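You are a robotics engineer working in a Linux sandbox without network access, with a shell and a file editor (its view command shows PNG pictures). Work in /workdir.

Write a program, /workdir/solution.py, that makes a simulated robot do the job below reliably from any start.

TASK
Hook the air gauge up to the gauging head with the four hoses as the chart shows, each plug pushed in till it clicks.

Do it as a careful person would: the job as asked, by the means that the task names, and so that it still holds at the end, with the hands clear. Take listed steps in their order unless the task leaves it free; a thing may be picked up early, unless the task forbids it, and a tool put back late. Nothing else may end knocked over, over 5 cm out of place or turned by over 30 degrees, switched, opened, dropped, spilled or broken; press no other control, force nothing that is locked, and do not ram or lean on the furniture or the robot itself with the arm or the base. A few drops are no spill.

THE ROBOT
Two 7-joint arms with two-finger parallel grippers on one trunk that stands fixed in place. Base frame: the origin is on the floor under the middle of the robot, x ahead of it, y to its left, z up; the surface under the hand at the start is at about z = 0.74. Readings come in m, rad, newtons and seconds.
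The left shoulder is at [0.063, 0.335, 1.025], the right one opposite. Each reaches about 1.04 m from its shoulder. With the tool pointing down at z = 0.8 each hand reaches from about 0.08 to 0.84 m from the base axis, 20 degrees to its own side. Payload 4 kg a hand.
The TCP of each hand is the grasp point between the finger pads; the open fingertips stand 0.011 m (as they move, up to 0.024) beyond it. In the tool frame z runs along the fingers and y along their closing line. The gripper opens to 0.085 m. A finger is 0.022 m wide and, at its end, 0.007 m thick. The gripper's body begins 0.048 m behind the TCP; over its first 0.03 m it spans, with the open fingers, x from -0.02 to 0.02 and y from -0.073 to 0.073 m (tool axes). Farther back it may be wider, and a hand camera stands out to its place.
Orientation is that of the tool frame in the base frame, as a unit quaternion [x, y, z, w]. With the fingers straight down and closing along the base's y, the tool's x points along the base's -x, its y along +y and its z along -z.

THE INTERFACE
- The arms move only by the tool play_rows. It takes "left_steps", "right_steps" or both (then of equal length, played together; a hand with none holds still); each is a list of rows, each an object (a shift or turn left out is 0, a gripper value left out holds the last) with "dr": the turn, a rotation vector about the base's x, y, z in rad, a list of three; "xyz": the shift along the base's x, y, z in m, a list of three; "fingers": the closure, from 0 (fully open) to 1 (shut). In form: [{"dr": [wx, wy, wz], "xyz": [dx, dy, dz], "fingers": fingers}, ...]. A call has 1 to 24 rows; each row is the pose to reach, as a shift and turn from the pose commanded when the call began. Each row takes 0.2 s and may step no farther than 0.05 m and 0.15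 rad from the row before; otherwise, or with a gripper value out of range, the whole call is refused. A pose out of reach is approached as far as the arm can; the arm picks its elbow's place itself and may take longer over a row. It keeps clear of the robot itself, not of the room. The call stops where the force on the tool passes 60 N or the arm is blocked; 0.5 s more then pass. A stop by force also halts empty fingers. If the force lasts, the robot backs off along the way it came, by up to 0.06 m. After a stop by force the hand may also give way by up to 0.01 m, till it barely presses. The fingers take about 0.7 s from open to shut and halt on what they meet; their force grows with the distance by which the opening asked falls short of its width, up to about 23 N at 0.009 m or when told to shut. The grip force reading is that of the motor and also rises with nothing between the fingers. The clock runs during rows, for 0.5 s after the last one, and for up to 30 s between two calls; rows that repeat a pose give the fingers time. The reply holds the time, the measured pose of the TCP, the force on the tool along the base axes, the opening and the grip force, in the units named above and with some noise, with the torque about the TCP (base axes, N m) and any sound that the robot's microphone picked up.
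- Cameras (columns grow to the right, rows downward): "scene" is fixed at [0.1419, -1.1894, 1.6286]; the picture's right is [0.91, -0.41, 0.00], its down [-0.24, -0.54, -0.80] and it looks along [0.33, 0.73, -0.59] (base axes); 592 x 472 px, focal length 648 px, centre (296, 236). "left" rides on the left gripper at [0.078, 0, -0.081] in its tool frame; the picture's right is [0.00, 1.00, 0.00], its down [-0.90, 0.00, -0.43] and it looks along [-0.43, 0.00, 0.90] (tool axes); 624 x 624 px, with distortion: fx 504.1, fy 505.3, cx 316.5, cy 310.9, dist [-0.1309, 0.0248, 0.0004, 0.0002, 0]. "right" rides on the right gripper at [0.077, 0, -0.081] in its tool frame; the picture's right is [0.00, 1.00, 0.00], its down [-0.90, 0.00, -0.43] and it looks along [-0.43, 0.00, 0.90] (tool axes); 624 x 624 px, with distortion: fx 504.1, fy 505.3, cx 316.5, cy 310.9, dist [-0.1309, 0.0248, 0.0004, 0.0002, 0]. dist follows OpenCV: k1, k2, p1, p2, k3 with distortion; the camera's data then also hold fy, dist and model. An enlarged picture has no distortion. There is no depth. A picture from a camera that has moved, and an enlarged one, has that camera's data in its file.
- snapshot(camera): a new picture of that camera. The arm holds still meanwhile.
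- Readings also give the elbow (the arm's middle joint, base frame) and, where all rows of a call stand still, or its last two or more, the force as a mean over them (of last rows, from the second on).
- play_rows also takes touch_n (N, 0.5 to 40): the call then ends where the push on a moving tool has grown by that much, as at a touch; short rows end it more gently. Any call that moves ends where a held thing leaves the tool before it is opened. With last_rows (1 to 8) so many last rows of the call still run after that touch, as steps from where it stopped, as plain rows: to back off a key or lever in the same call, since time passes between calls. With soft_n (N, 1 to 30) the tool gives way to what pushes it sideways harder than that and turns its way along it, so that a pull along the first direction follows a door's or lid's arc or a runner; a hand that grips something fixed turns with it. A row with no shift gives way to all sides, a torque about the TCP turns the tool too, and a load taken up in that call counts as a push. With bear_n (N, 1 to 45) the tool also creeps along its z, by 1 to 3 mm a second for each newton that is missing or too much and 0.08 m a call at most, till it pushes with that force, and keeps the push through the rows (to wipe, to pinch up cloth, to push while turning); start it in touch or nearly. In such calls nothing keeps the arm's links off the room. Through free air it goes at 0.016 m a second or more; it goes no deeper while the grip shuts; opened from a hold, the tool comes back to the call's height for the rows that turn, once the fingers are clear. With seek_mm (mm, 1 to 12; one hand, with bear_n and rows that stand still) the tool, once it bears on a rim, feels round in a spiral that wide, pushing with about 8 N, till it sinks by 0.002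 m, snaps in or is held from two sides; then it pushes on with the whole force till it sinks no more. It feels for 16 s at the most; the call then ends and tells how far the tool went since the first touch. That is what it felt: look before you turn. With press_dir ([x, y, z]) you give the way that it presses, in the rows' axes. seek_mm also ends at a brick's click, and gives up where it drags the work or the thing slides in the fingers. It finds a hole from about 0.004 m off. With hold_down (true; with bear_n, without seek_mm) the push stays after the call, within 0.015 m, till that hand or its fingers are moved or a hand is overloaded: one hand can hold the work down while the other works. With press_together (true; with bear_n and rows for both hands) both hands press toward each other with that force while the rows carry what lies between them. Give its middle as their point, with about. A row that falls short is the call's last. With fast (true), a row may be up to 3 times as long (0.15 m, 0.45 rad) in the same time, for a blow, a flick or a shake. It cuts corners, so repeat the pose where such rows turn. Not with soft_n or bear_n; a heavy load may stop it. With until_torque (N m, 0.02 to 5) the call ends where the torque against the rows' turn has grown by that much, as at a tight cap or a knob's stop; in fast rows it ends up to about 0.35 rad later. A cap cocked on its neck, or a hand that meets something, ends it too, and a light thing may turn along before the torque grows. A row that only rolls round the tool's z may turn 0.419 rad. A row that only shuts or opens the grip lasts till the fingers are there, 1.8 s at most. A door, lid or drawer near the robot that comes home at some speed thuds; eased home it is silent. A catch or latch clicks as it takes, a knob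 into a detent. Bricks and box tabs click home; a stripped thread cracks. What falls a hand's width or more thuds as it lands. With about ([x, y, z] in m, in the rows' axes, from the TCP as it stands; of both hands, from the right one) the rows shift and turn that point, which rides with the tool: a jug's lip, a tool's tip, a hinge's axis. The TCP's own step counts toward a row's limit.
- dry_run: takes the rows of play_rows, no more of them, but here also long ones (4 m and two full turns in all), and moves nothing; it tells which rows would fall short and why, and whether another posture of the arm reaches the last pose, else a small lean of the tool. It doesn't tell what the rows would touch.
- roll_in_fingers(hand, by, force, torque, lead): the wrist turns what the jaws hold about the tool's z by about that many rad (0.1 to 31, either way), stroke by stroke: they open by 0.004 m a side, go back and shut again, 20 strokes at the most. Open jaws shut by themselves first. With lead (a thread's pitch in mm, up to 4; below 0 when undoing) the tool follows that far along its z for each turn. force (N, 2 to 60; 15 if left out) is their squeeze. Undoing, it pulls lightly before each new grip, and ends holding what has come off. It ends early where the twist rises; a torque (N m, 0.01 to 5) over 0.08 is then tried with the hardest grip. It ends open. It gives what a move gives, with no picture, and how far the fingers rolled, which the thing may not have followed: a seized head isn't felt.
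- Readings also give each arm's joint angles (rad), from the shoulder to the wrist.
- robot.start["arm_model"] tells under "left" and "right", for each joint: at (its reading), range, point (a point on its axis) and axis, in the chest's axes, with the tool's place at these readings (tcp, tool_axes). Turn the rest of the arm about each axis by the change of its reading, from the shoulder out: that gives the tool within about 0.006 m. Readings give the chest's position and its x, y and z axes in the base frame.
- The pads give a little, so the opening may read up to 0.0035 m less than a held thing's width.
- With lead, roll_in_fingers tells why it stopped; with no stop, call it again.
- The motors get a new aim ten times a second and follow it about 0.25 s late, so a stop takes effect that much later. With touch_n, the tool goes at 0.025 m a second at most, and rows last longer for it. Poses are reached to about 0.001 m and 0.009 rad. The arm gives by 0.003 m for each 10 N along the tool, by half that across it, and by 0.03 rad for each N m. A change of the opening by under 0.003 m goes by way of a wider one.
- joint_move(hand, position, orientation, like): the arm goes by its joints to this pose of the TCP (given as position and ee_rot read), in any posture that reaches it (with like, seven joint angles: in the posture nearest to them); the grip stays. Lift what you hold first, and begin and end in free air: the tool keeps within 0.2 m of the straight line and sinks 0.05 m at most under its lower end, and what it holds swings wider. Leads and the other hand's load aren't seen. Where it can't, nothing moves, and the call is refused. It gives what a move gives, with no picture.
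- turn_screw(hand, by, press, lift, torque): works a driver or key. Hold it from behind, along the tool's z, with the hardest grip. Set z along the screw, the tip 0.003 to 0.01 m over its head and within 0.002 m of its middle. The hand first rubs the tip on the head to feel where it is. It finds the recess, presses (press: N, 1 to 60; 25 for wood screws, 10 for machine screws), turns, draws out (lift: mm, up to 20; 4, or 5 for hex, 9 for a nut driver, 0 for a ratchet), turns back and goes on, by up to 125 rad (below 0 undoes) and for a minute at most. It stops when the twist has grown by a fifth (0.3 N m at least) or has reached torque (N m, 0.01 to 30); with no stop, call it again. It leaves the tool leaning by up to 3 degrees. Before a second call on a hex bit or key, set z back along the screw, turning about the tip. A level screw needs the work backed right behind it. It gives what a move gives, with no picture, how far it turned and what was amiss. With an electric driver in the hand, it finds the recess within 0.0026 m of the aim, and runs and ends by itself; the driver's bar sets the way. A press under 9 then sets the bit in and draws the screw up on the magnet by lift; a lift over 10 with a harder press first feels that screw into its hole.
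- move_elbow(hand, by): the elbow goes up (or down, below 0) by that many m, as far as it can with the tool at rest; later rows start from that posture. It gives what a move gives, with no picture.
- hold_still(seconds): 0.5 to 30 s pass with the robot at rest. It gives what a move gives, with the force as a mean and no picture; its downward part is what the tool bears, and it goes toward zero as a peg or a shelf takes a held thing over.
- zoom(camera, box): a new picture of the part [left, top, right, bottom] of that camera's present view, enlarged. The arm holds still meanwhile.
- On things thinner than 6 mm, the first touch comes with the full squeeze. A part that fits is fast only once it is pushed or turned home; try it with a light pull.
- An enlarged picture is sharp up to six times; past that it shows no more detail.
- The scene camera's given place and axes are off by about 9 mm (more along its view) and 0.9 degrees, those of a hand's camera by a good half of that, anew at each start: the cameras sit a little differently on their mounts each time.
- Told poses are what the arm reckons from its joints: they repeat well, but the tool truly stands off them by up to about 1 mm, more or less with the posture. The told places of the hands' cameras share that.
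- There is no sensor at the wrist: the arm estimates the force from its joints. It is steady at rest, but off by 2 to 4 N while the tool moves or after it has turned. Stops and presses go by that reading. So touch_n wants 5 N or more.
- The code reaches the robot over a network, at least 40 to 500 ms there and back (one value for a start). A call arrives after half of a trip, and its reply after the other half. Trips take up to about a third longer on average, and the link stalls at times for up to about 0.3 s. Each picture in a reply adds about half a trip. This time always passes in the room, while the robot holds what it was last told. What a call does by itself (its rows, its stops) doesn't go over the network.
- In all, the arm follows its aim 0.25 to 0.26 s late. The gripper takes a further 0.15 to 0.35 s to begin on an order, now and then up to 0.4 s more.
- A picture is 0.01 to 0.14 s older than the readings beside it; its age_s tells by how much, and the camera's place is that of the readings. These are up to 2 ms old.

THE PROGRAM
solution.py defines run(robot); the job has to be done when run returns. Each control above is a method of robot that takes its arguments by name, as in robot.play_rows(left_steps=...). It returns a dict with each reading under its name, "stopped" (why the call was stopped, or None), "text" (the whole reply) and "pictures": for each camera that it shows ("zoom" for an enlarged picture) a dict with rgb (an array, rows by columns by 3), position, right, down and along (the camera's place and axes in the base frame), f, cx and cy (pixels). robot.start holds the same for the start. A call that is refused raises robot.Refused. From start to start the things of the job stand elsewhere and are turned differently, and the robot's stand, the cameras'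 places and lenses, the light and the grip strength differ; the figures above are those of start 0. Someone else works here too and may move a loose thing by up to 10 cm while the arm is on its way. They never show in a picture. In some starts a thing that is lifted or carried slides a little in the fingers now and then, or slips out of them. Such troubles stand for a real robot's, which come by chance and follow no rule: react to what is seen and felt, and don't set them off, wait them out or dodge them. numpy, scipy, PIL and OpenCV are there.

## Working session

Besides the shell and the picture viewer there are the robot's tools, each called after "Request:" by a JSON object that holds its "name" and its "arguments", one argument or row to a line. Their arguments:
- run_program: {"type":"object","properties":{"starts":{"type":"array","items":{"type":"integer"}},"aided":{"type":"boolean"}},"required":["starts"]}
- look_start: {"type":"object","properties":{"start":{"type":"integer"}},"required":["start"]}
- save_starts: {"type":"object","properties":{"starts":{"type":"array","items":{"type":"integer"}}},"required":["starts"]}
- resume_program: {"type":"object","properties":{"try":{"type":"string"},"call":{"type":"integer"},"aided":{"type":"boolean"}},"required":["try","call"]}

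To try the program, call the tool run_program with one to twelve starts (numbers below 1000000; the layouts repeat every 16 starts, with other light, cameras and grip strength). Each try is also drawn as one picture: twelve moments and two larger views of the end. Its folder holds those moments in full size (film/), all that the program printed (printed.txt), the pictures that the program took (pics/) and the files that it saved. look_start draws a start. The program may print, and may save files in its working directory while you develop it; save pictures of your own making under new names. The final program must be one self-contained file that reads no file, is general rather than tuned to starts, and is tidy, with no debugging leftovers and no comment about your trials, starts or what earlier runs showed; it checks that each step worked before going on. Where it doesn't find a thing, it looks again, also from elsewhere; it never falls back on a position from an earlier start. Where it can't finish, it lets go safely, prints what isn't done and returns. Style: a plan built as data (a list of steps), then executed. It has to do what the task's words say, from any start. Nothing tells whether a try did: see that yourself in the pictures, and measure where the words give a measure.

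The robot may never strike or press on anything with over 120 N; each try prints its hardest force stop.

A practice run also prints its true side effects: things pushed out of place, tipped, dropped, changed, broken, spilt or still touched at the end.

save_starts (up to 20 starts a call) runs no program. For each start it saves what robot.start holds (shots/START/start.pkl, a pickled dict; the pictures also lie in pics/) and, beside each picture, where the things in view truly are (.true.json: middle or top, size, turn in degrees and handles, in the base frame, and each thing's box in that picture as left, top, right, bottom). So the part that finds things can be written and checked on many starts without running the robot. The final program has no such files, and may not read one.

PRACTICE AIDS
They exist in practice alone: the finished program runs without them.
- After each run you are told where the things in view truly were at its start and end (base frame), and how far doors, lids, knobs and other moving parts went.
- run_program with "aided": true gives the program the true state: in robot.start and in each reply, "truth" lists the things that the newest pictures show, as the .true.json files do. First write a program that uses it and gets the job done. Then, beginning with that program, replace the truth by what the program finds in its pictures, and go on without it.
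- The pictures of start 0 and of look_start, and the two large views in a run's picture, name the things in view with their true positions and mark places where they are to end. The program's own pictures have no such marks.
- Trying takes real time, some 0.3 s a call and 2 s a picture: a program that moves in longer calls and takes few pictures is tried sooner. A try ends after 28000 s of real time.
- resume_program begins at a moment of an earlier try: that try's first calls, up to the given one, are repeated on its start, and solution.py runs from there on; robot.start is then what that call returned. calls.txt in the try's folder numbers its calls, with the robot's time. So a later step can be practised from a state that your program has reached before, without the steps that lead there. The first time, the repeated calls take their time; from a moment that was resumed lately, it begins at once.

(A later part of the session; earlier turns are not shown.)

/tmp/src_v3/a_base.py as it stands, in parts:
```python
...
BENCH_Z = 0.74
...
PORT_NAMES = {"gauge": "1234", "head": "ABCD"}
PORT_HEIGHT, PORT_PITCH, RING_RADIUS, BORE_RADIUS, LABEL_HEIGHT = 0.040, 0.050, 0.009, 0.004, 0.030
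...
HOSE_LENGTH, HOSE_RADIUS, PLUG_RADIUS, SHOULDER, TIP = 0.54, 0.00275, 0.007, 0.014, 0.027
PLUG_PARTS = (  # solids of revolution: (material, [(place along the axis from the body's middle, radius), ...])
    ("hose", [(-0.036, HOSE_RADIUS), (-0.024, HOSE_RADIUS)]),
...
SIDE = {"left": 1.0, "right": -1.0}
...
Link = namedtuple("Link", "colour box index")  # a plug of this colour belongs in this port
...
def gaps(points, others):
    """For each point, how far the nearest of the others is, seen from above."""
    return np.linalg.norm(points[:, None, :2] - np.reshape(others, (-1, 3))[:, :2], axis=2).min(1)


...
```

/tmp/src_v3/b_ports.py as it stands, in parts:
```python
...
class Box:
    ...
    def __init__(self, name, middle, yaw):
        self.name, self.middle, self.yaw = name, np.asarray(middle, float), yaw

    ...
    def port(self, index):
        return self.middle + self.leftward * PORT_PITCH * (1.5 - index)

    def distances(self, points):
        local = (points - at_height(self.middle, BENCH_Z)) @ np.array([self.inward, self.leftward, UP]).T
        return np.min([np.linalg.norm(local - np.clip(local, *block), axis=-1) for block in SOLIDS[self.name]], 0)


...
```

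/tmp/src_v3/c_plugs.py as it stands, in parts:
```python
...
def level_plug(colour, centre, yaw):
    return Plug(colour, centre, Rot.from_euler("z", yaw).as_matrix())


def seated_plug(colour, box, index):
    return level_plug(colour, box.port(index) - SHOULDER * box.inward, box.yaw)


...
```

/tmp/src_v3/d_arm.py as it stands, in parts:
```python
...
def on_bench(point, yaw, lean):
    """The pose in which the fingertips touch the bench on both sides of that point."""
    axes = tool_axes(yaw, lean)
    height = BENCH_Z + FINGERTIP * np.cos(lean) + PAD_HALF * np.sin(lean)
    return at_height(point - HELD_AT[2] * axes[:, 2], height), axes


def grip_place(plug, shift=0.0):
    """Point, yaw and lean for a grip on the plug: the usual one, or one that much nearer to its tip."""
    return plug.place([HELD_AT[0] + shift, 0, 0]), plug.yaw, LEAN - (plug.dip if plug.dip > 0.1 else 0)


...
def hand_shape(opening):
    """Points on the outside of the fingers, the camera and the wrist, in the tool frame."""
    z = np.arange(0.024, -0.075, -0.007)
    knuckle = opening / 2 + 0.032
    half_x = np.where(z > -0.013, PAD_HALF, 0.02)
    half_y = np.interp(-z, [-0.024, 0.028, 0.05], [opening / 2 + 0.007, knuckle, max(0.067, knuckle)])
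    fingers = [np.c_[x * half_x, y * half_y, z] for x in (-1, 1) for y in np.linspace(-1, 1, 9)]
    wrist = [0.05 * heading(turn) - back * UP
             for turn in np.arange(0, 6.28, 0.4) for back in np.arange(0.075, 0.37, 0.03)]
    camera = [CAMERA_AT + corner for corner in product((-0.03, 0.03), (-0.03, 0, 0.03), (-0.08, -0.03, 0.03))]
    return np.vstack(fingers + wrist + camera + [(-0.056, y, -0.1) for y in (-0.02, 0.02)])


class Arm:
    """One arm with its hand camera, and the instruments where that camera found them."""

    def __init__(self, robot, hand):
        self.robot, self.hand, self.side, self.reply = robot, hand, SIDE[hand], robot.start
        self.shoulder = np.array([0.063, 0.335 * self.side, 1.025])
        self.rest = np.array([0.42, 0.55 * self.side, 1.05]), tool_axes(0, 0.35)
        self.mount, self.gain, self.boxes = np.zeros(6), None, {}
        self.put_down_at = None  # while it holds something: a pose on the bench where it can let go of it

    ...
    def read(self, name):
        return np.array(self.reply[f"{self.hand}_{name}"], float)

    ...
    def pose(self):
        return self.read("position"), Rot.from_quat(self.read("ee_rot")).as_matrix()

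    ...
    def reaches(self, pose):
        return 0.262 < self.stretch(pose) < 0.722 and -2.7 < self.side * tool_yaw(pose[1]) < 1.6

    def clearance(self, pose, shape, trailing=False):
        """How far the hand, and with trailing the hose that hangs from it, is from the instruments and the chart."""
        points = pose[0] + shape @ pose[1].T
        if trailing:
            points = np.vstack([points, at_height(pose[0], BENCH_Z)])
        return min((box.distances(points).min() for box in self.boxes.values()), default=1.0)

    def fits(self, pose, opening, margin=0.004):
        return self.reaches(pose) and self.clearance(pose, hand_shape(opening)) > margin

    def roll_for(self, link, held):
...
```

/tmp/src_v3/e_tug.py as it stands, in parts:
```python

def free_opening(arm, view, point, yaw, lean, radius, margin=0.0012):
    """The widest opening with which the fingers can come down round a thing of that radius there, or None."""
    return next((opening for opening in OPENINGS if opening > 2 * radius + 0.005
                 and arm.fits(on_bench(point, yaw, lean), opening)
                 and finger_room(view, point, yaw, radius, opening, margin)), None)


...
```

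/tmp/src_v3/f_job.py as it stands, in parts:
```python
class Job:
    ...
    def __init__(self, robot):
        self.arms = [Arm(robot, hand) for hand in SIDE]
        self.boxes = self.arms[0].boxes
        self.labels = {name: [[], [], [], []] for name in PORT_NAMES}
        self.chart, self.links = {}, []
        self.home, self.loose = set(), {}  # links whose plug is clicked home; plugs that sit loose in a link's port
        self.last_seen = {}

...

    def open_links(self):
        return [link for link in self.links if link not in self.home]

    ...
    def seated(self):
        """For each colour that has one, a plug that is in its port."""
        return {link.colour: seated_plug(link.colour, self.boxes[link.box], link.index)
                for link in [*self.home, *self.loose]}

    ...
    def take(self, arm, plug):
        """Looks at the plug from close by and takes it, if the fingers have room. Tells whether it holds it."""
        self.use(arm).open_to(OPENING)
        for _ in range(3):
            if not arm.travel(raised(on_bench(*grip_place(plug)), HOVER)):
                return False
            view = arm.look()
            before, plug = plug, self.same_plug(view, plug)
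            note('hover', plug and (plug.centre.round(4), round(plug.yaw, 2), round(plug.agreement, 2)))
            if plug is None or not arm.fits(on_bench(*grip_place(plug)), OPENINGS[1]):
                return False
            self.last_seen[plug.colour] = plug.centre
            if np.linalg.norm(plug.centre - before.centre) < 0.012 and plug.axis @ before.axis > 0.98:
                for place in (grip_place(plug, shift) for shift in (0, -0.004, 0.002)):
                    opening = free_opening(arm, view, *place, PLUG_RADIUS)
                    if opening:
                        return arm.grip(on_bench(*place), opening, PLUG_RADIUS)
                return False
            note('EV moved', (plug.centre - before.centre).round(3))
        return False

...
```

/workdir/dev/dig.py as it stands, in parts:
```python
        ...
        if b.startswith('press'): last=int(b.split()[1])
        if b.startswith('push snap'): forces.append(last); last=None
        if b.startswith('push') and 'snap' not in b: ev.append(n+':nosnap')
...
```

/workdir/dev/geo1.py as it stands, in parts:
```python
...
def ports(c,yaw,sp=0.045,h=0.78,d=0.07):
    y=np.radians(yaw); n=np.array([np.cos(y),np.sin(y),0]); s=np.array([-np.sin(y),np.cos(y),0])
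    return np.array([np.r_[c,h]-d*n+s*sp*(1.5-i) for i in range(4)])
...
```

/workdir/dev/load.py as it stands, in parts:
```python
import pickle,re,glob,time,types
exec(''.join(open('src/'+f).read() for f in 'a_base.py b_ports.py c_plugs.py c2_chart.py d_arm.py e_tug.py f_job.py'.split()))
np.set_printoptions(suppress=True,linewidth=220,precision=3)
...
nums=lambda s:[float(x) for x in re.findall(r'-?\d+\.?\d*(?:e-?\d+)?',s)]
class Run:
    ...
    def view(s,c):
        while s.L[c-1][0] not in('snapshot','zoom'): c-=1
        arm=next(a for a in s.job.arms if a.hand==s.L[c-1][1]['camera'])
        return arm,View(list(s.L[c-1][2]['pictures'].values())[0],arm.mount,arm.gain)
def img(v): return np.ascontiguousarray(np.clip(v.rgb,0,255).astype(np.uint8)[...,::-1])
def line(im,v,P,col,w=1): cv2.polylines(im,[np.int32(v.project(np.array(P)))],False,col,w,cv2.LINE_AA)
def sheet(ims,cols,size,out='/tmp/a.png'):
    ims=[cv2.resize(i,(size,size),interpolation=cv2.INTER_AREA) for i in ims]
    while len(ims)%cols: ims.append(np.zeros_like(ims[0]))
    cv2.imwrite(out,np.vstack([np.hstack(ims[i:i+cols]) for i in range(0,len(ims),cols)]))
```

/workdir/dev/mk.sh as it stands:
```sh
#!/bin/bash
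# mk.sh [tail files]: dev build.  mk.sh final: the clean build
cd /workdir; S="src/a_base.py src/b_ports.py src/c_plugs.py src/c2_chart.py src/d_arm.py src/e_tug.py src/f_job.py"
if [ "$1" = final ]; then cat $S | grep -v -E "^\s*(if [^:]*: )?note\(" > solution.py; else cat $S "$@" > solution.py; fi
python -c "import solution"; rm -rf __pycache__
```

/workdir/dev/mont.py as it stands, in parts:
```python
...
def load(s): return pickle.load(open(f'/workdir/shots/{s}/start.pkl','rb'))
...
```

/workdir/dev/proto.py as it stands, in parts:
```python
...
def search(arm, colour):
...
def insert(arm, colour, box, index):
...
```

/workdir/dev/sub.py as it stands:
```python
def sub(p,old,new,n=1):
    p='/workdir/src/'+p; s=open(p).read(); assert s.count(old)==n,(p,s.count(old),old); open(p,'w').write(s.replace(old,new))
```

View /tmp/end2.png

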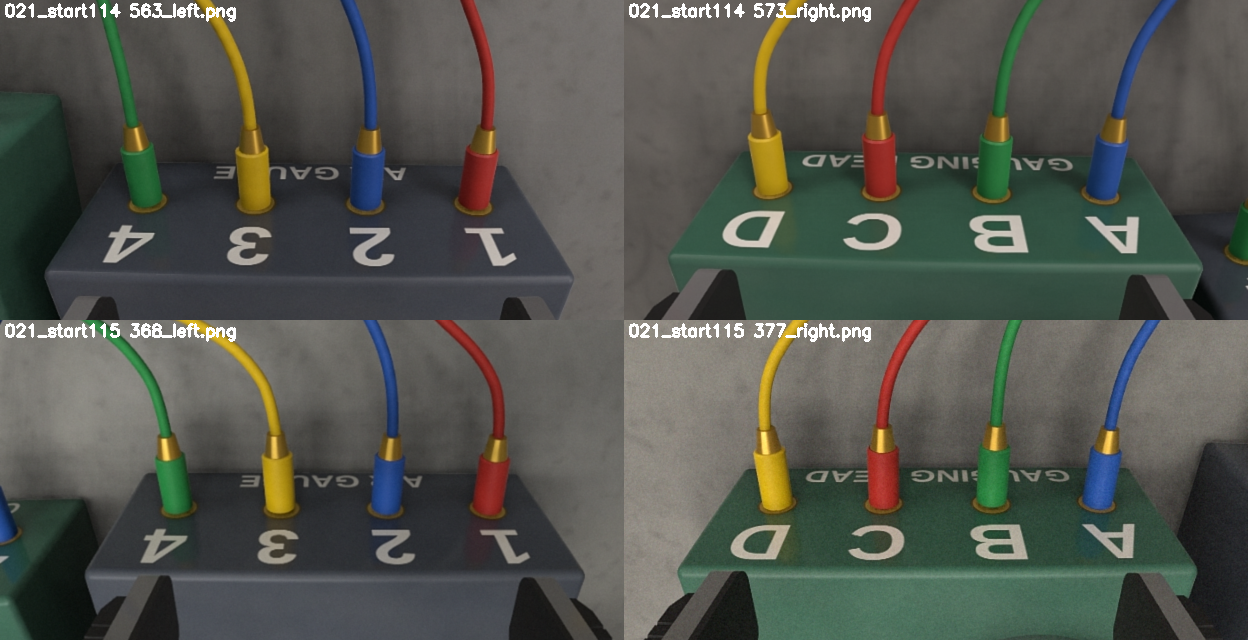

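View /tmp/s1.png

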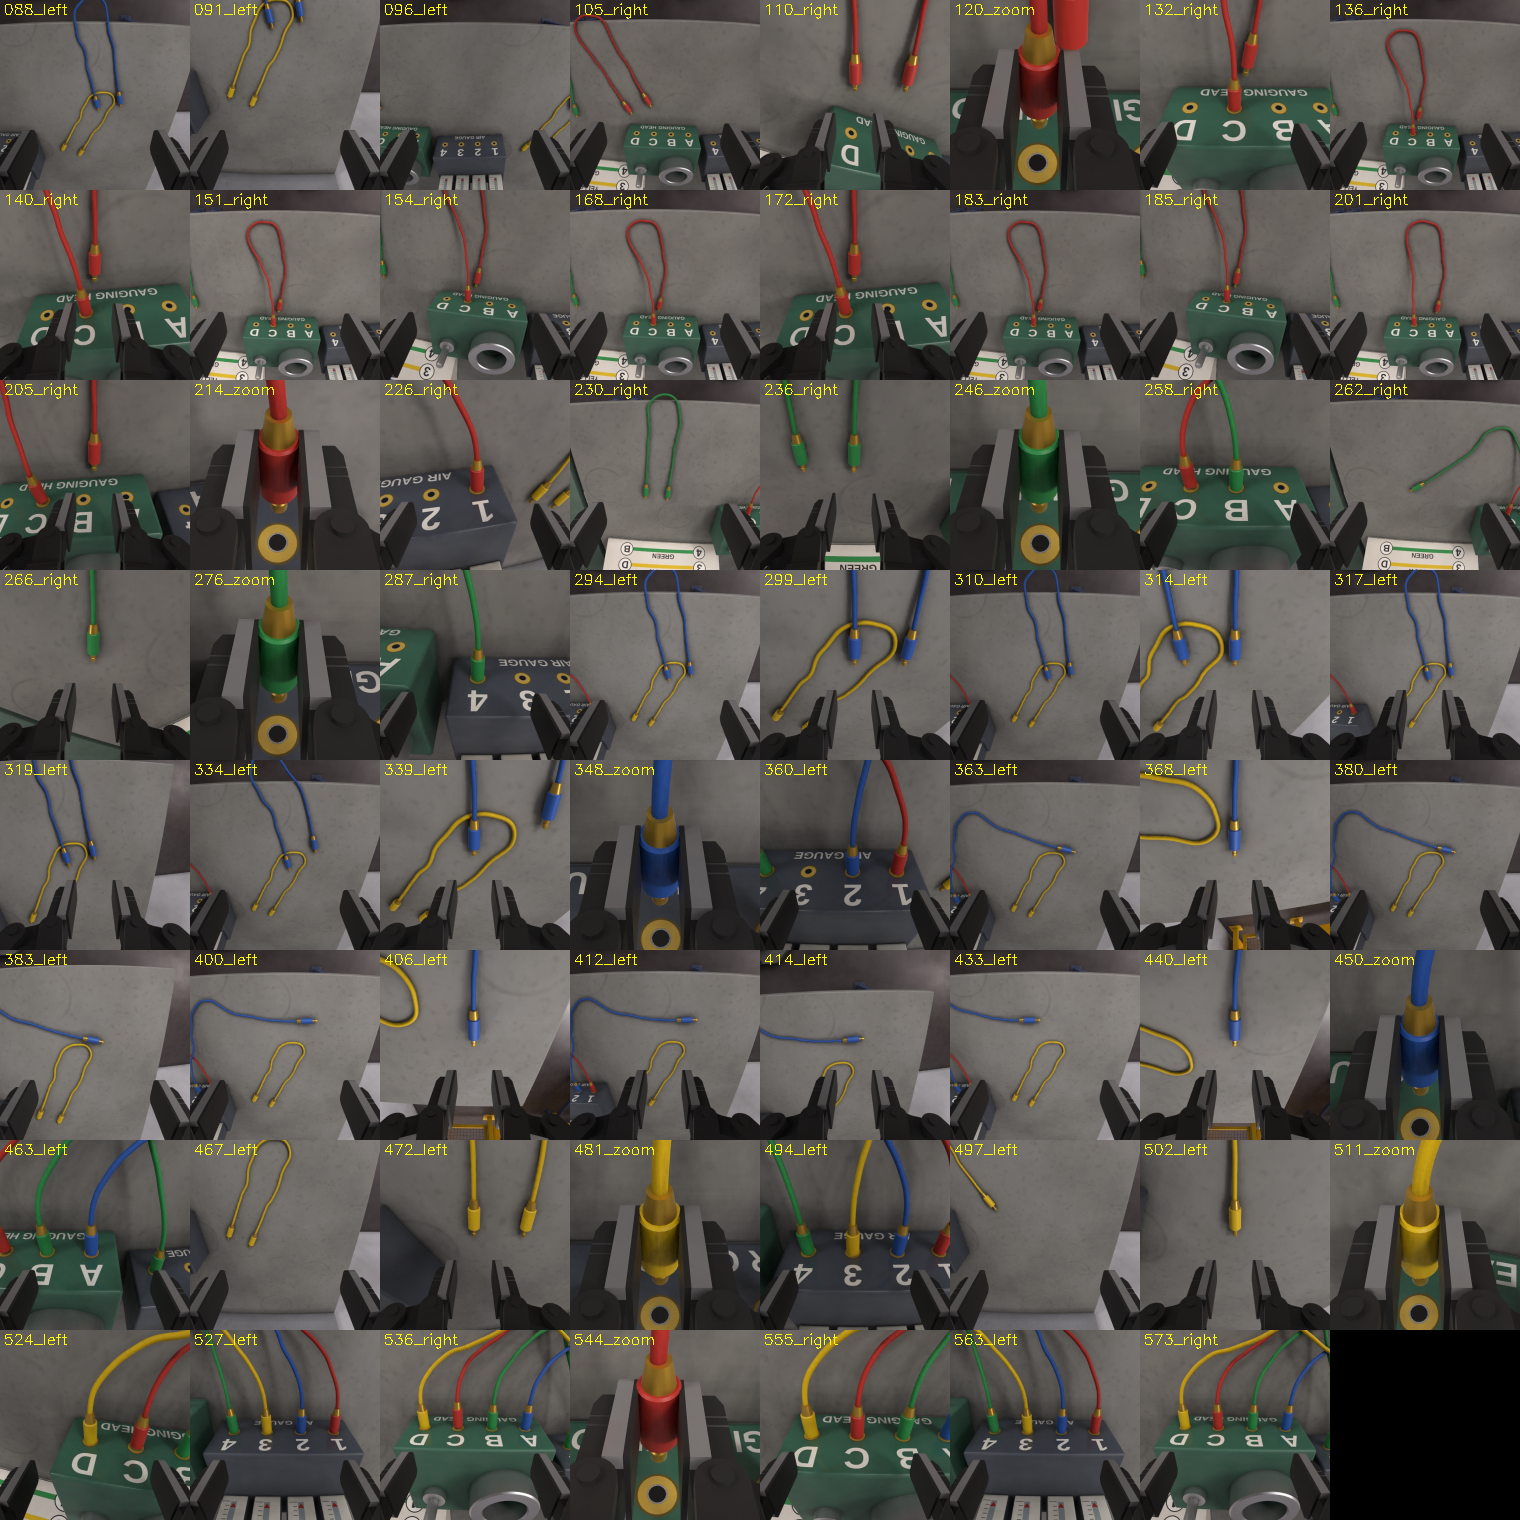

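```bash
cd /workdir && dev/mk.sh dev/proxy.py
```

```text
(no output)
```

Request:
{"name": "run_program", "arguments": {
  "starts": [114,101],
  "aided": true
}}

```text
start 114: the program ran to its end; ended at 688 s after 394 calls; force stops 0; side effects: none; picture: runs/022_start114/film.png
truly, at the start (base frame, m): red hose middle [0.414, -0.262, 0.743]; red plug middle [0.533, -0.171, 0.747], turned -65.0 degrees; red plug middle [0.56, -0.229, 0.747], turned -65.0 degrees; blue hose middle [0.387, 0.406, 0.743]; blue plug middle [0.523, 0.469, 0.747], turned -78.0 degrees; blue plug middle [0.537, 0.406, 0.747], turned -78.0 degrees; yellow hose middle [0.603, 0.386, 0.743]; yellow plug middle [0.749, 0.352, 0.747], turned -115.0 degrees; yellow plug middle [0.721, 0.294, 0.747], turned -115.0 degrees; green hose middle [0.426, -0.409, 0.743]; green plug middle [0.575, -0.392, 0.747], turned -96.0 degrees; green plug middle [0.568, -0.456, 0.747], turned -96.0 degrees; gauging head middle [0.697, -0.13, 0.816], turned -91.0 degrees; air gauge middle [0.732, 0.106, 0.9], turned -87.0 degrees
truly, at the end (base frame, m): red hose middle [0.511, 0.017, 0.758]; red plug middle [0.646, 0.177, 0.78], turned -87.0 degrees; blue hose middle [0.508, 0.048, 0.761]; blue plug middle [0.648, 0.127, 0.78], turned -87.0 degrees; yellow hose middle [0.519, -0.054, 0.777]; yellow plug middle [0.613, -0.203, 0.78], turned -92.0 degrees; yellow plug middle [0.651, 0.077, 0.78], turned -87.0 degrees; green hose middle [0.505, -0.021, 0.759]; green plug middle [0.653, 0.027, 0.78], turned -87.0 degrees
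All eight plugs are home.

start 101: the program ran to its end; ended at 576 s after 344 calls; force stops 0; side effects: none; picture: runs/022_start101/film.png
truly, at the start (base frame, m): red hose middle [0.351, -0.324, 0.743]; red plug middle [0.462, -0.223, 0.747], turned -60.0 degrees; red plug middle [0.492, -0.276, 0.747], turned -60.0 degrees; blue hose middle [0.459, 0.395, 0.745]; blue plug middle [0.598, 0.451, 0.747], turned -85.0 degrees; blue plug middle [0.608, 0.389, 0.747], turned -81.0 degrees; yellow hose middle [0.363, 0.38, 0.744]; yellow plug middle [0.511, 0.384, 0.747], turned -96.0 degrees; yellow plug middle [0.504, 0.334, 0.747], turned -99.0 degrees; green hose middle [0.41, -0.327, 0.748]; green plug middle [0.548, -0.336, 0.748], turned 93.0 degrees; green plug middle [0.546, -0.387, 0.747], turned 63.0 degrees; air gauge middle [0.599, 0.173, 0.9], turned -87.0 degrees; gauging head middle [0.571, -0.07, 0.816], turned -94.0 degrees
truly, at the end (base frame, m): red hose middle [0.394, 0.071, 0.767]; red plug middle [0.487, -0.089, 0.78], turned -94.0 degrees; red plug middle [0.512, 0.243, 0.78], turned -85.0 degrees; blue hose middle [0.38, 0.116, 0.77]; blue plug middle [0.493, 0.011, 0.78], turned -94.0 degrees; blue plug middle [0.515, 0.194, 0.78], turned -87.0 degrees; yellow hose middle [0.38, 0.02, 0.774]; yellow plug middle [0.483, -0.139, 0.78], turned -94.0 degrees; yellow plug middle [0.516, 0.144, 0.78], turned -87.0 degrees; green hose middle [0.37, 0.066, 0.762]; green plug middle [0.489, -0.039, 0.78], turned 86.0 degrees; green plug middle [0.519, 0.094, 0.78], turned 93.0 degrees; shell box middle [0.43, -0.875, 0.754], turned -86.0 degrees
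All eight plugs are home.
```

```bash
cd /workdir && python dev/dig.py runs/022_* && grep -n -E "hover|grip|held|take|tug|STEP plug" runs/022_start114/notes.txt | cut -c1-210 | head -60; python - <<'E'
import cv2,numpy as np
d='runs/021_start114/pics/'
ims=[cv2.imread(d+n+'.png') for n in ('140_right','172_right','205_right','299_left','368_left','406_left')]
ims=[cv2.resize(i,(480,480),interpolation=cv2.INTER_AREA) for i in ims]
cv2.imwrite('/tmp/s1.png',np.vstack([np.hstack(ims[:3]),np.hstack(ims[3:])]))
E
```

```text
022_start101 T 567 grip 34 F 19 port n16 ag>=0.80 out -0.6..1.1 | 230:left failed; 235:tugr0
022_start114 T 682 grip 37 F 19 port n16 ag>=0.78 out -0.5..1.9 | 122:gripfail; 125:right failed; 130:tugr0; 239:gripfail; 242:left failed; 249:left failed; 254:tugr0
11:[79 149] STEP plug the red hose into port C of the head
13:[91 173] hover (([ 0.5589, -0.2298,  0.7486]), (0.44), (0.98))
14:[96 184] grip 0.0009619494430251896 0.0141 36.5
15:[99 188] held [-3.3574  0.3007 21.0251] 0.7 0.83 [-0.0015 -0.065  -0.5266] 0.0
24:[111 205] STEP plug the red hose into port 1 of the gauge
26:[118 215] hover (([ 0.5806, -0.1362,  0.7483]), (-0.19), (1.0))
27:[122 224] grip failed 0.026661949443025246
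28:[125 228] take right failed
30:[130 234] tug 17 [0, 2, 3, 4, 5, 0, 0, 6] [ 0.582 -0.136  0.747] -0.19 ((2.92), 0, ([ 0.565, -0.133,  0.747]), 0.02, 0.007, 0.08, ([0.  , 0.05]), (-0.0))
31:[137 254] grip 0.0014000000000000679 0.0141 36.9
33:[148 278] hover (([ 0.5878, -0.0856,  0.7483]), (-0.17), (1.0))
34:[153 289] grip 0.0010619494430251786 0.0141 37.1
35:[156 293] held [-3.3593  0.1546 20.9268] 0.4 0.83 [-0.0025  0.0556  0.1242] 0.2
44:[168 310] STEP plug the green hose into port B of the head
46:[177 324] hover (([ 0.5732, -0.3921,  0.7481]), (-0.1), (0.99))
47:[182 335] grip 0.0011619494430252786 0.0141 36.8
48:[186 340] held [-4.0869  0.2827 21.2763] 0.6 0.84 [ 0.0015  0.0642 -0.1982] 0.0
56:[197 355] STEP plug the green hose into port 4 of the gauge
58:[204 366] hover (([ 0.5544, -0.4211,  0.7479]), (-0.97), (0.99))
59:[209 376] grip 0.0009619494430251896 0.0141 36.9
60:[213 383] held [-3.198  -0.1531 23.9426] 0.6 0.87 [ 0.0073 -0.1611 -0.2059] 0.0
68:[224 400] STEP plug the blue hose into port 2 of the gauge
70:[235 418] hover (([0.5348, 0.4057, 0.7486]), (0.22), (0.97))
71:[239 427] grip failed 0.0031619494430252804
72:[242 431] take left failed
74:[249 440] hover (([0.5208, 0.4682, 0.7489]), (0.21), (0.98))
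75:[249 440] take left failed
77:[254 447] tug 17 [0, 2, 3, 4, 5, 6, 7, 8] [0.522 0.468 0.748] 0.22 ((2.87), 0, ([0.549, 0.474, 0.748]), 0.014, 0.0032, 0.025, ([-0.05,  0.  ]), (0.0))
78:[261 467] grip 0.0019000000000000128 0.0063 35.0
80:[272 486] hover (([0.534 , 0.406 , 0.7487]), (0.23), (0.98))
81:[277 497] grip 0.0012619494430252676 0.0141 36.5
82:[281 502] held [-2.5961  0.8473 20.899 ] 1.1 0.86 [-0.0192  0.4278 -0.1436] 0.0
90:[292 518] STEP plug the blue hose into port A of the head
92:[300 531] hover (([0.4913, 0.4557, 0.7487]), (1.31), (0.98))
93:[306 543] grip 0.0029619494430251914 0.0141 36.7
94:[310 551] held [-2.3382  0.6988 22.5638] 0.9 0.86 [ 0.0023  0.0948 -0.313 ] 0.0
102:[321 567] STEP plug the yellow hose into port 3 of the gauge
104:[330 580] hover (([0.7191, 0.2947, 0.7481]), (-0.44), (0.97))
105:[335 592] grip 0.0012619494430252676 0.0141 37.4
106:[340 599] held [-3.647   0.3863 21.9708] 1.2 0.8 [-0.0104  0.2327 -0.1171] 0.0
115:[352 615] STEP plug the yellow hose into port D of the head
117:[359 627] hover (([0.6287, 0.3076, 0.7481]), (0.6), (0.97))
118:[364 637] grip 0.0012619494430252676 0.0141 36.5
119:[368 644] held [-2.5437  0.2518 21.4391] 0.4 0.83 [ 0.0008  0.0345 -0.4398] -0.2
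```

View /tmp/s1.png

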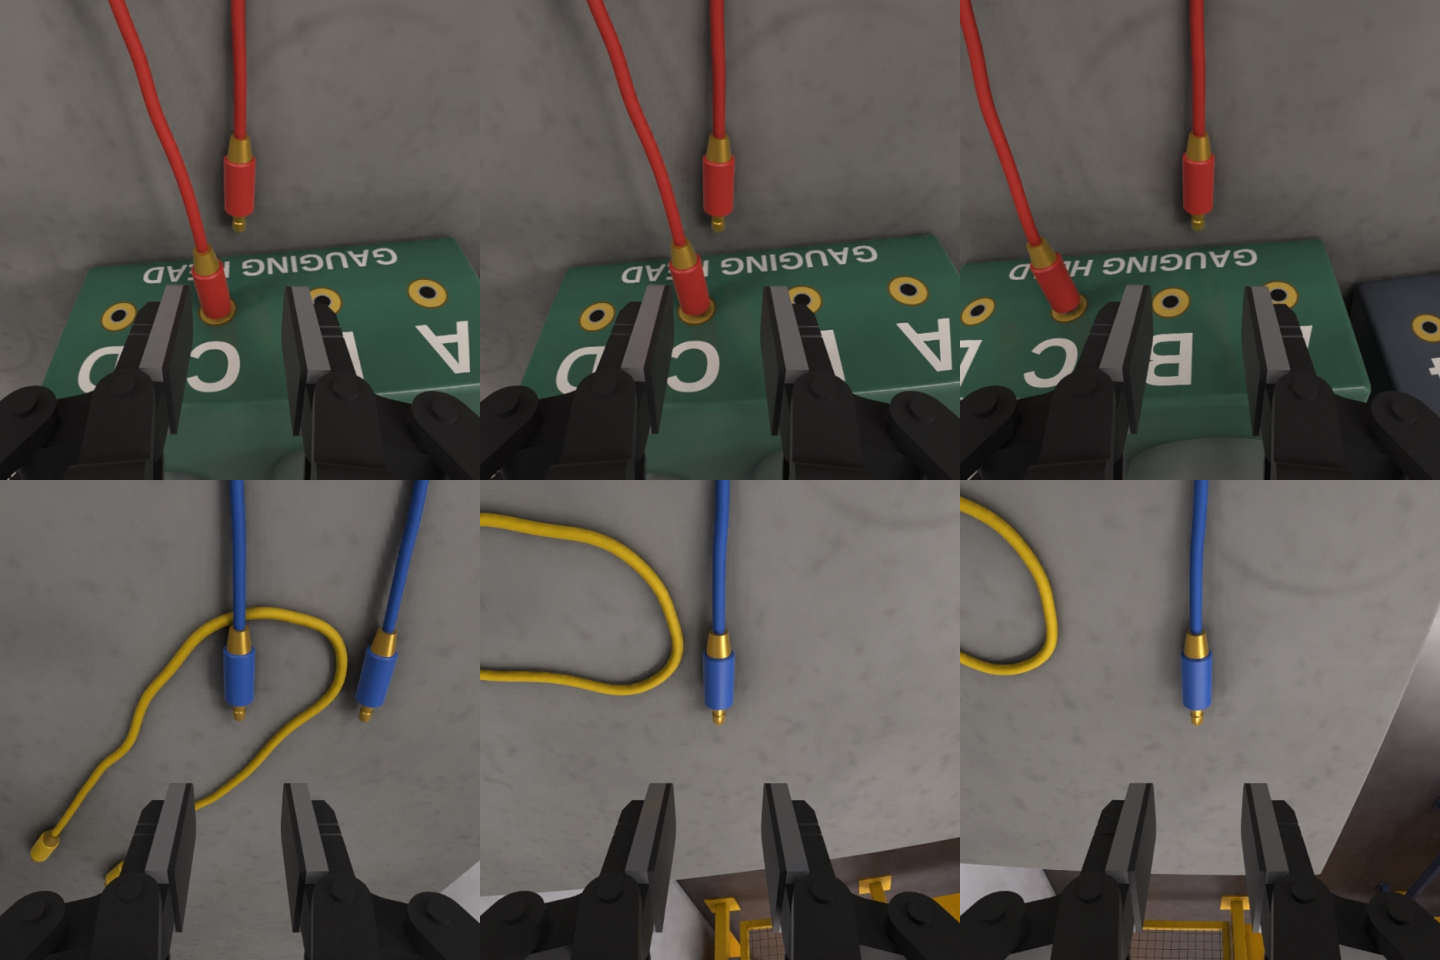

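```bash
cd /workdir && python - <<'E'
import sys; sys.path.insert(0,'dev')
from sub import sub
sub('a_base.py', "PLUG_PARTS = (", "STUB = 0.06  # so far a plug and the stiff start of its hose stand out of a port\nPLUG_PARTS = (")
sub('d_arm.py', "for x in (-1, 1) for y in np.linspace(-1, 1, 9)]", "for x in (-1, 0, 1) for y in np.linspace(-1, 1, 9)]")
sub('d_arm.py', """    def __init__(self, robot, hand):
        self.robot, self.hand, self.side, self.reply = robot, hand, SIDE[hand], robot.start
""", """    def __init__(self, robot, hand, occupied):
        self.robot, self.hand, self.side, self.reply = robot, hand, SIDE[hand], robot.start
        self.occupied = occupied  # gives the links whose port has a plug in it
""")
sub('d_arm.py', """    def fits(self, pose, opening, margin=0.004):
        return self.reaches(pose) and self.clearance(pose, hand_shape(opening)) > margin
""", """    def spares_plugs(self, pose, shape):
        \"\"\"Whether the hand can come down to the pose past the plugs that stand out of their ports.\"\"\"
        points = pose[0] + shape @ pose[1].T
        low = points[points[:, 2] < BENCH_Z + PORT_HEIGHT]
        stubs = (self.boxes[link.box].stub(link.index) for link in self.occupied())
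        return all(gaps(low, stub).min(initial=1.0) > PLUG_RADIUS for stub in stubs)

    def fits(self, pose, opening, margin=0.004):
        shape = hand_shape(opening)
        return self.reaches(pose) and self.clearance(pose, shape) > margin and self.spares_plugs(pose, shape)
""")
sub('b_ports.py', """    def distances(self, points):""", """    def stub(self, index):
        return self.port(index) - np.outer(np.linspace(0, STUB, 13), self.inward)

    def distances(self, points):""")
sub('f_job.py', "Arm(robot, hand) for hand", "Arm(robot, hand, self.occupied) for hand")
sub('f_job.py', """    def open_links(self):""", """    def occupied(self):
        return [*self.home, *self.loose]

    def open_links(self):""")
sub('f_job.py', """        return {link.colour: seated_plug(link.colour, self.boxes[link.box], link.index)
                for link in [*self.home, *self.loose]}""", """        return {link.colour: seated_plug(link.colour, self.boxes[link.box], link.index) for link in self.occupied()}""")
sub('f_job.py', """                for place in (grip_place(plug, shift) for shift in (0, -0.004, 0.002)):
                    opening = free_opening(arm, view, *place, PLUG_RADIUS)
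""", """                for margin, place in product((0.003, 0.0012), (grip_place(plug, by) for by in (0, -0.004, 0.002))):
                    opening = free_opening(arm, view, *place, PLUG_RADIUS, margin)
""")
sub('e_tug.py', "radius, margin=0.0012):", "radius, margin):")
E
dev/mk.sh dev/proxy.py; cat dev/load.py; sed -n 1,60p dev/t_tug2.py
```

```text
import pickle,re,glob,time,types
exec(''.join(open('src/'+f).read() for f in 'a_base.py b_ports.py c_plugs.py c2_chart.py d_arm.py e_tug.py f_job.py'.split()))
np.set_printoptions(suppress=True,linewidth=220,precision=3)
def note(*a):
    if LOUD: print(*a)
LOUD=True
nums=lambda s:[float(x) for x in re.findall(r'-?\d+\.?\d*(?:e-?\d+)?',s)]
class Run:
    def __init__(s,name):
        s.name=name; s.L=pickle.load(open(f'runs/{name}/log.pkl','rb')); N=open(f'runs/{name}/notes.txt').read().split('\n')
        s.job=Job(types.SimpleNamespace(start=s.L[0][2])); sv=[l for l in N if re.match(r'\[\d+ \d+\] survey',l)]
        ch=next(l for l in N if '] chart (' in l); cm=nums(ch[ch.rindex('(['):])
        for arm,l in zip(s.job.arms,sv):
            l=l[l.index('survey'):]; arm.mount=np.array(nums(l[l.index('['):l.index(']')]))
            for n in PORT_NAMES:
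                v=nums(l[l.index(f"'{n}'"):])[:4]; arm.boxes[n]=Box(n,v[:3],v[3])
            arm.boxes['chart']=Box('chart',cm,-0.5)
            arm.gain=grey_gain(next(e[2]['pictures'][arm.hand]['rgb'] for e in s.L if e[0]=='snapshot' and e[1]['camera']==arm.hand))
    def view(s,c):
        while s.L[c-1][0] not in('snapshot','zoom'): c-=1
        arm=next(a for a in s.job.arms if a.hand==s.L[c-1][1]['camera'])
        return arm,View(list(s.L[c-1][2]['pictures'].values())[0],arm.mount,arm.gain)
def img(v): return np.ascontiguousarray(np.clip(v.rgb,0,255).astype(np.uint8)[...,::-1])
def line(im,v,P,col,w=1): cv2.polylines(im,[np.int32(v.project(np.array(P)))],False,col,w,cv2.LINE_AA)
def sheet(ims,cols,size,out='/tmp/a.png'):
    ims=[cv2.resize(i,(size,size),interpolation=cv2.INTER_AREA) for i in ims]
    while len(ims)%cols: ims.append(np.zeros_like(ims[0]))
    cv2.imwrite(out,np.vstack([np.hstack(ims[i:i+cols]) for i in range(0,len(ims),cols)]))
exec(open('dev/load.py').read())
CH={'red':(0,2),'blue':(1,0),'yellow':(2,3),'green':(3,1)}
def LK(s): return [Link(c,'gauge',CH[c][0]) for c in CH if str(CH[c][0]+1) in s]+[Link(c,'head',CH[c][1]) for c in CH if 'ABCD'[CH[c][1]] in s]
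cases=[('017_start40',330,'23ACD','1',0.51),('017_start40',397,'23ACD','1',0.51),('017_start40',541,'23ABCD','1',0.38),('013_start24',223,'23ACD','1',0.5),('017_start39',338,'124ABC','3',0.53),('017_start43',283,'13BCD','4',0.55),('014_start36',578,'124ABCD','3',0.5),('014_start40',346,'123ABCD','4',0.5)]
ims=[];R=None
for name,c,done,link,x in cases:
    if R is None or R.name!=name: R=None; R=Run(name)
    job=R.job; job.home=set(LK(done)); link=LK(link)[0]; arm,v=R.view(c); col=link.colour
    plugs=sorted(job.free_plugs(v,col,LIKELY),key=lambda p:abs(p.centre[0]-x)); print(name,c,[(p.centre,round(p.yaw,2),round(p.agreement,2)) for p in plugs])
    im=img(v)
    if plugs:
        t0=time.time(); plan=plan_tug(arm,job.takers(link),v,plugs[0],job.seated,[]); print('   t',round(time.time()-t0,1))
        if plan:
            g,lift,end=plan; goal=at_height(end[0],g.point[2]); line(im,v,[g.point,goal],(255,255,255),2)
            spin=Rot.from_euler('z',tool_yaw(end[1])-g.yaw).as_matrix(); q=plugs[0].carried(goal-spin@g.point,spin)
            line(im,v,[q.place([-0.02,0,0]),q.place([0.027,0,0])],(255,255,0),6)
    ims.append(im)
sheet(ims,4,400)
```

```bash
cd /workdir && cat > dev/t_take.py <<'E'
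exec(open('dev/load.py').read())
import sys,collections
LOUD=False
cnt=collections.Counter()
for d in sys.argv[1:]:
    name=d[5:]; R=None; R=Run(name); job=R.job
    N=open(d+'/notes.txt').read().split('\n'); link=None
    for i,l in enumerate(N):
        m=re.search(r'STEP plug the (\w+) hose into port (\w) of the (\w+)',l)
        if m: link=Link(m[1],m[3],PORT_NAMES[m[3]].index(m[2])); job.home.discard(link)
        if 'push snap' in l: job.home.add(link)
        m=re.match(r'\[(\d+) \d+\] hover \(',l)
        if m and 'EV moved' not in N[i+1]:
            arm,v=R.view(int(m[1])); x=nums(l[l.index('hover'):]); plug=level_plug(link.colour,x[:3],x[3])
            pick=next(((by,mg,o) for mg,by in product((0.003,0.0012),(0,-0.004,0.002)) for o in [free_opening(arm,v,*grip_place(plug,by),PLUG_RADIUS,mg)] if o),None)
            res='ok' if re.search(r'\] grip [\d-]',N[i+1]) and 'failed' not in N[i+2] else N[i+1].split('] ')[1][:20]
            cnt[pick,res[:11]]+=1
            if pick!=(0,0.003,0.028) or res!='ok': print(name,m[1],link.colour,pick,res)
print(cnt[(0,0.003,0.028),'ok'],'usual')
E
timeout 550 python dev/t_take.py runs/022_* runs/018_* runs/013_* runs/017_*
```

```text
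022_start101 230 yellow None take left failed
022_start101 252 yellow (0.002, 0.0012, 0.02) ok
022_start114 118 red None grip failed 0.026661
022_start114 235 blue (0, 0.003, 0.02) grip failed 0.003161
022_start114 249 blue None take left failed
022_start114 272 blue (0, 0.003, 0.02) ok
022_start114 300 blue (0, 0.0012, 0.02) ok
018_start45 114 green None take right failed
018_start45 229 yellow (0.002, 0.003, 0.02) ok
018_start47 87 red None take right failed
018_start47 138 red (0, 0.0012, 0.02) ok
018_start56 224 red None take right failed
013_start24 217 red None take right failed
013_start24 241 red None take right failed
013_start24 262 red None take right failed
013_start24 280 red None take right failed
013_start24 302 red None take right failed
013_start24 427 red None take right failed
013_start27 183 yellow None take left failed
013_start31 86 red None take right failed
013_start31 93 red (0, 0.0012, 0.02) ok
013_start31 119 red (-0.004, 0.0012, 0.02) take right failed
017_start39 289 green None ok
017_start40 325 red None take right failed
017_start40 346 red (0.002, 0.0012, 0.02) take right failed
017_start40 370 red None take right failed
017_start40 392 red None take right failed
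017_start40 414 red None take right failed
017_start41 152 red None ok
017_start41 510 blue (-0.004, 0.003, 0.02) ok
017_start42 177 yellow (0, 0.003, 0.02) ok
017_start43 181 yellow None ok
017_start44 274 yellow (0, 0.0012, 0.02) ok
017_start44 304 yellow (0, 0.003, 0.02) ok
133 usual
```

```bash
cd /workdir && cat > /tmp/t.py <<'E'
exec(open('dev/load.py').read())
LOUD=False
ims=[]
for name,c in [('022_start114',118),('017_start39',289),('017_start41',152),('017_start43',181)]:
    R=None; R=Run(name); job=R.job
    N=open(f'runs/{name}/notes.txt').read().split('\n')
    for i,l in enumerate(N):
        m=re.search(r'STEP plug the (\w+) hose into port (\w) of the (\w+)',l)
        if m: link=Link(m[1],m[3],PORT_NAMES[m[3]].index(m[2])); job.home.discard(link)
        if 'push snap' in l: job.home.add(link)
        if l.startswith(f'[{c} ') and 'hover (' in l: break
    arm,v=R.view(c); x=nums(l[l.index('hover'):]); plug=level_plug(link.colour,x[:3],x[3]); im=img(v)
    for o in (0.028,0.02):
        pose=on_bench(*grip_place(plug)); P=pose[0]+hand_shape(o)@pose[1].T; low=P[P[:,2]<0.78]
        for k in job.home:
            s=arm.boxes[k.box].stub(k.index); g=gaps(s,low)
            if g.min()<0.012: print(name,o,k,(g*1000).round(),round(arm.clearance(pose,hand_shape(o)),4)); line(im,v,s,(255,255,255),1)
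    ims.append(im)
sheet(ims,4,380)
E
python /tmp/t.py
```

```text
022_start114 0.028 Link(colour='red', box='head', index=2) [40. 35. 30. 26. 21. 16. 11.  6.  1.  1.  2.  2.  1.] 0.0332
022_start114 0.02 Link(colour='red', box='head', index=2) [40. 35. 31. 26. 21. 16. 11.  6.  2.  2.  1.  1.  1.] 0.0332
017_start39 0.028 Link(colour='red', box='head', index=2) [34. 29. 25. 22. 18. 16. 16. 13. 12. 10.  9.  4.  2.] 0.022
017_start39 0.02 Link(colour='red', box='head', index=2) [37. 33. 29. 25. 22. 20. 19. 17. 16. 14. 12.  8.  6.] 0.0222
017_start41 0.028 Link(colour='red', box='head', index=2) [42. 37. 33. 29. 24. 20. 16. 12.  7.  3.  2.  4.  1.] 0.0331
017_start41 0.02 Link(colour='red', box='head', index=2) [44. 39. 35. 31. 26. 22. 18. 13.  9.  5.  4.  6.  5.] 0.0331
017_start43 0.028 Link(colour='red', box='gauge', index=0) [38. 33. 28. 23. 18. 14.  9.  4.  2.  1.  1.  2.  1.] 0.0171
017_start43 0.02 Link(colour='red', box='gauge', index=0) [41. 36. 31. 26. 21. 16. 11.  6.  2.  3.  2.  1.  1.] 0.0171
```

View /tmp/a.png

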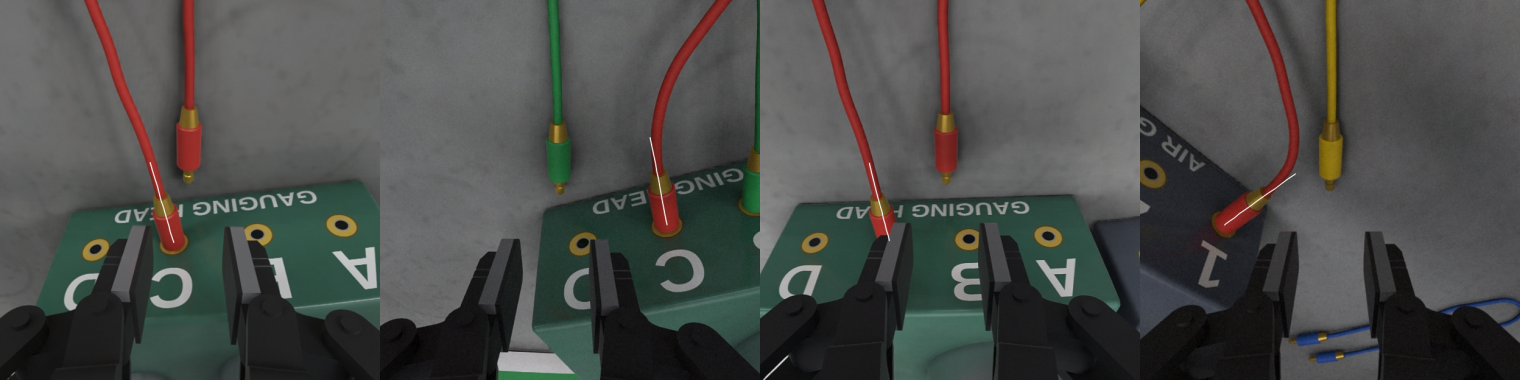

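Request:
{"name": "run_program", "arguments": {
  "starts": [50,53,66],
  "aided": true
}}

```text
start 50: the program ran to its end; ended at 601 s after 370 calls; force stops 0; side effects: none; picture: runs/023_start50/film.png
truly, at the start (base frame, m): red hose middle [0.415, -0.262, 0.743]; red plug middle [0.533, -0.171, 0.747], turned -65.0 degrees; red plug middle [0.56, -0.229, 0.747], turned -65.0 degrees; blue hose middle [0.387, 0.407, 0.743]; blue plug middle [0.523, 0.469, 0.747], turned -78.0 degrees; blue plug middle [0.537, 0.406, 0.747], turned -77.0 degrees; yellow hose middle [0.603, 0.386, 0.743]; yellow plug middle [0.721, 0.294, 0.747], turned -115.0 degrees; green hose middle [0.426, -0.409, 0.743]; green plug middle [0.575, -0.392, 0.747], turned -96.0 degrees; green plug middle [0.568, -0.456, 0.747], turned -96.0 degrees; air gauge middle [0.732, 0.106, 0.9], turned -87.0 degrees
truly, at the end (base frame, m): red hose middle [0.512, 0.018, 0.759]; red plug middle [0.647, 0.177, 0.78], turned -86.0 degrees; red plug middle [0.614, -0.153, 0.78], turned -92.0 degrees; blue hose middle [0.509, 0.049, 0.761]; blue plug middle [0.649, 0.127, 0.78], turned -87.0 degrees; yellow hose middle [0.513, -0.05, 0.776]; yellow plug middle [0.611, -0.202, 0.78], turned -92.0 degrees; yellow plug middle [0.65, 0.077, 0.78], turned -88.0 degrees; green hose middle [0.504, -0.022, 0.759]; green plug middle [0.652, 0.027, 0.78], turned -87.0 degrees
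All eight plugs are home.

start 53: the program ran to its end; ended at 636 s after 373 calls; force stops 0; side effects: none; picture: runs/023_start53/film.png
truly, at the start (base frame, m): red hose middle [0.351, -0.324, 0.743]; red plug middle [0.462, -0.223, 0.747], turned -60.0 degrees; red plug middle [0.492, -0.276, 0.747], turned -60.0 degrees; blue hose middle [0.459, 0.395, 0.745]; blue plug middle [0.598, 0.451, 0.747], turned -85.0 degrees; blue plug middle [0.608, 0.389, 0.747], turned -81.0 degrees; yellow hose middle [0.363, 0.38, 0.744]; yellow plug middle [0.511, 0.384, 0.747], turned -96.0 degrees; yellow plug middle [0.504, 0.334, 0.747], turned -99.0 degrees; green hose middle [0.41, -0.327, 0.748]; green plug middle [0.548, -0.336, 0.748], turned 93.0 degrees; green plug middle [0.546, -0.387, 0.747], turned 63.0 degrees; air gauge middle [0.599, 0.173, 0.9], turned -87.0 degrees; gauging head middle [0.571, -0.07, 0.816], turned -94.0 degrees
truly, at the end (base frame, m): red hose middle [0.394, 0.071, 0.767]; red plug middle [0.511, 0.243, 0.78], turned -85.0 degrees; blue hose middle [0.379, 0.117, 0.771]; blue plug middle [0.492, 0.01, 0.78], turned -94.0 degrees; blue plug middle [0.514, 0.194, 0.78], turned -87.0 degrees; yellow hose middle [0.38, 0.02, 0.775]; yellow plug middle [0.517, 0.144, 0.78], turned -87.0 degrees; green hose middle [0.371, 0.066, 0.762]; green plug middle [0.52, 0.094, 0.78], turned 93.0 degrees
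All eight plugs are home.

start 66: the program ran to its end; ended at 626 s after 355 calls; force stops 0; side effects: none; picture: runs/023_start66/film.png
truly, at the start (base frame, m): red hose middle [0.415, -0.262, 0.743]; red plug middle [0.533, -0.171, 0.747], turned -65.0 degrees; red plug middle [0.56, -0.229, 0.747], turned -65.0 degrees; blue hose middle [0.387, 0.407, 0.743]; blue plug middle [0.523, 0.469, 0.747], turned -78.0 degrees; blue plug middle [0.537, 0.406, 0.747], turned -77.0 degrees; yellow hose middle [0.603, 0.386, 0.743]; yellow plug middle [0.748, 0.352, 0.747], turned -115.0 degrees; yellow plug middle [0.721, 0.294, 0.747], turned -115.0 degrees; green hose middle [0.426, -0.409, 0.743]; green plug middle [0.575, -0.392, 0.747], turned -96.0 degrees; green plug middle [0.568, -0.456, 0.747], turned -96.0 degrees; air gauge middle [0.732, 0.106, 0.9], turned -87.0 degrees; gauging head middle [0.697, -0.13, 0.816], turned -91.0 degrees
truly, at the end (base frame, m): red hose middle [0.535, 0.012, 0.769]; red plug middle [0.647, 0.177, 0.78], turned -86.0 degrees; blue hose middle [0.498, 0.024, 0.777]; blue plug middle [0.616, -0.053, 0.78], turned -91.0 degrees; blue plug middle [0.648, 0.127, 0.78], turned -87.0 degrees; yellow hose middle [0.515, -0.038, 0.777]; yellow plug middle [0.612, -0.202, 0.78], turned -93.0 degrees; yellow plug middle [0.65, 0.077, 0.78], turned -87.0 degrees; green hose middle [0.504, -0.02, 0.759]; green plug middle [0.652, 0.027, 0.78], turned -87.0 degrees
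All eight plugs are home.
```

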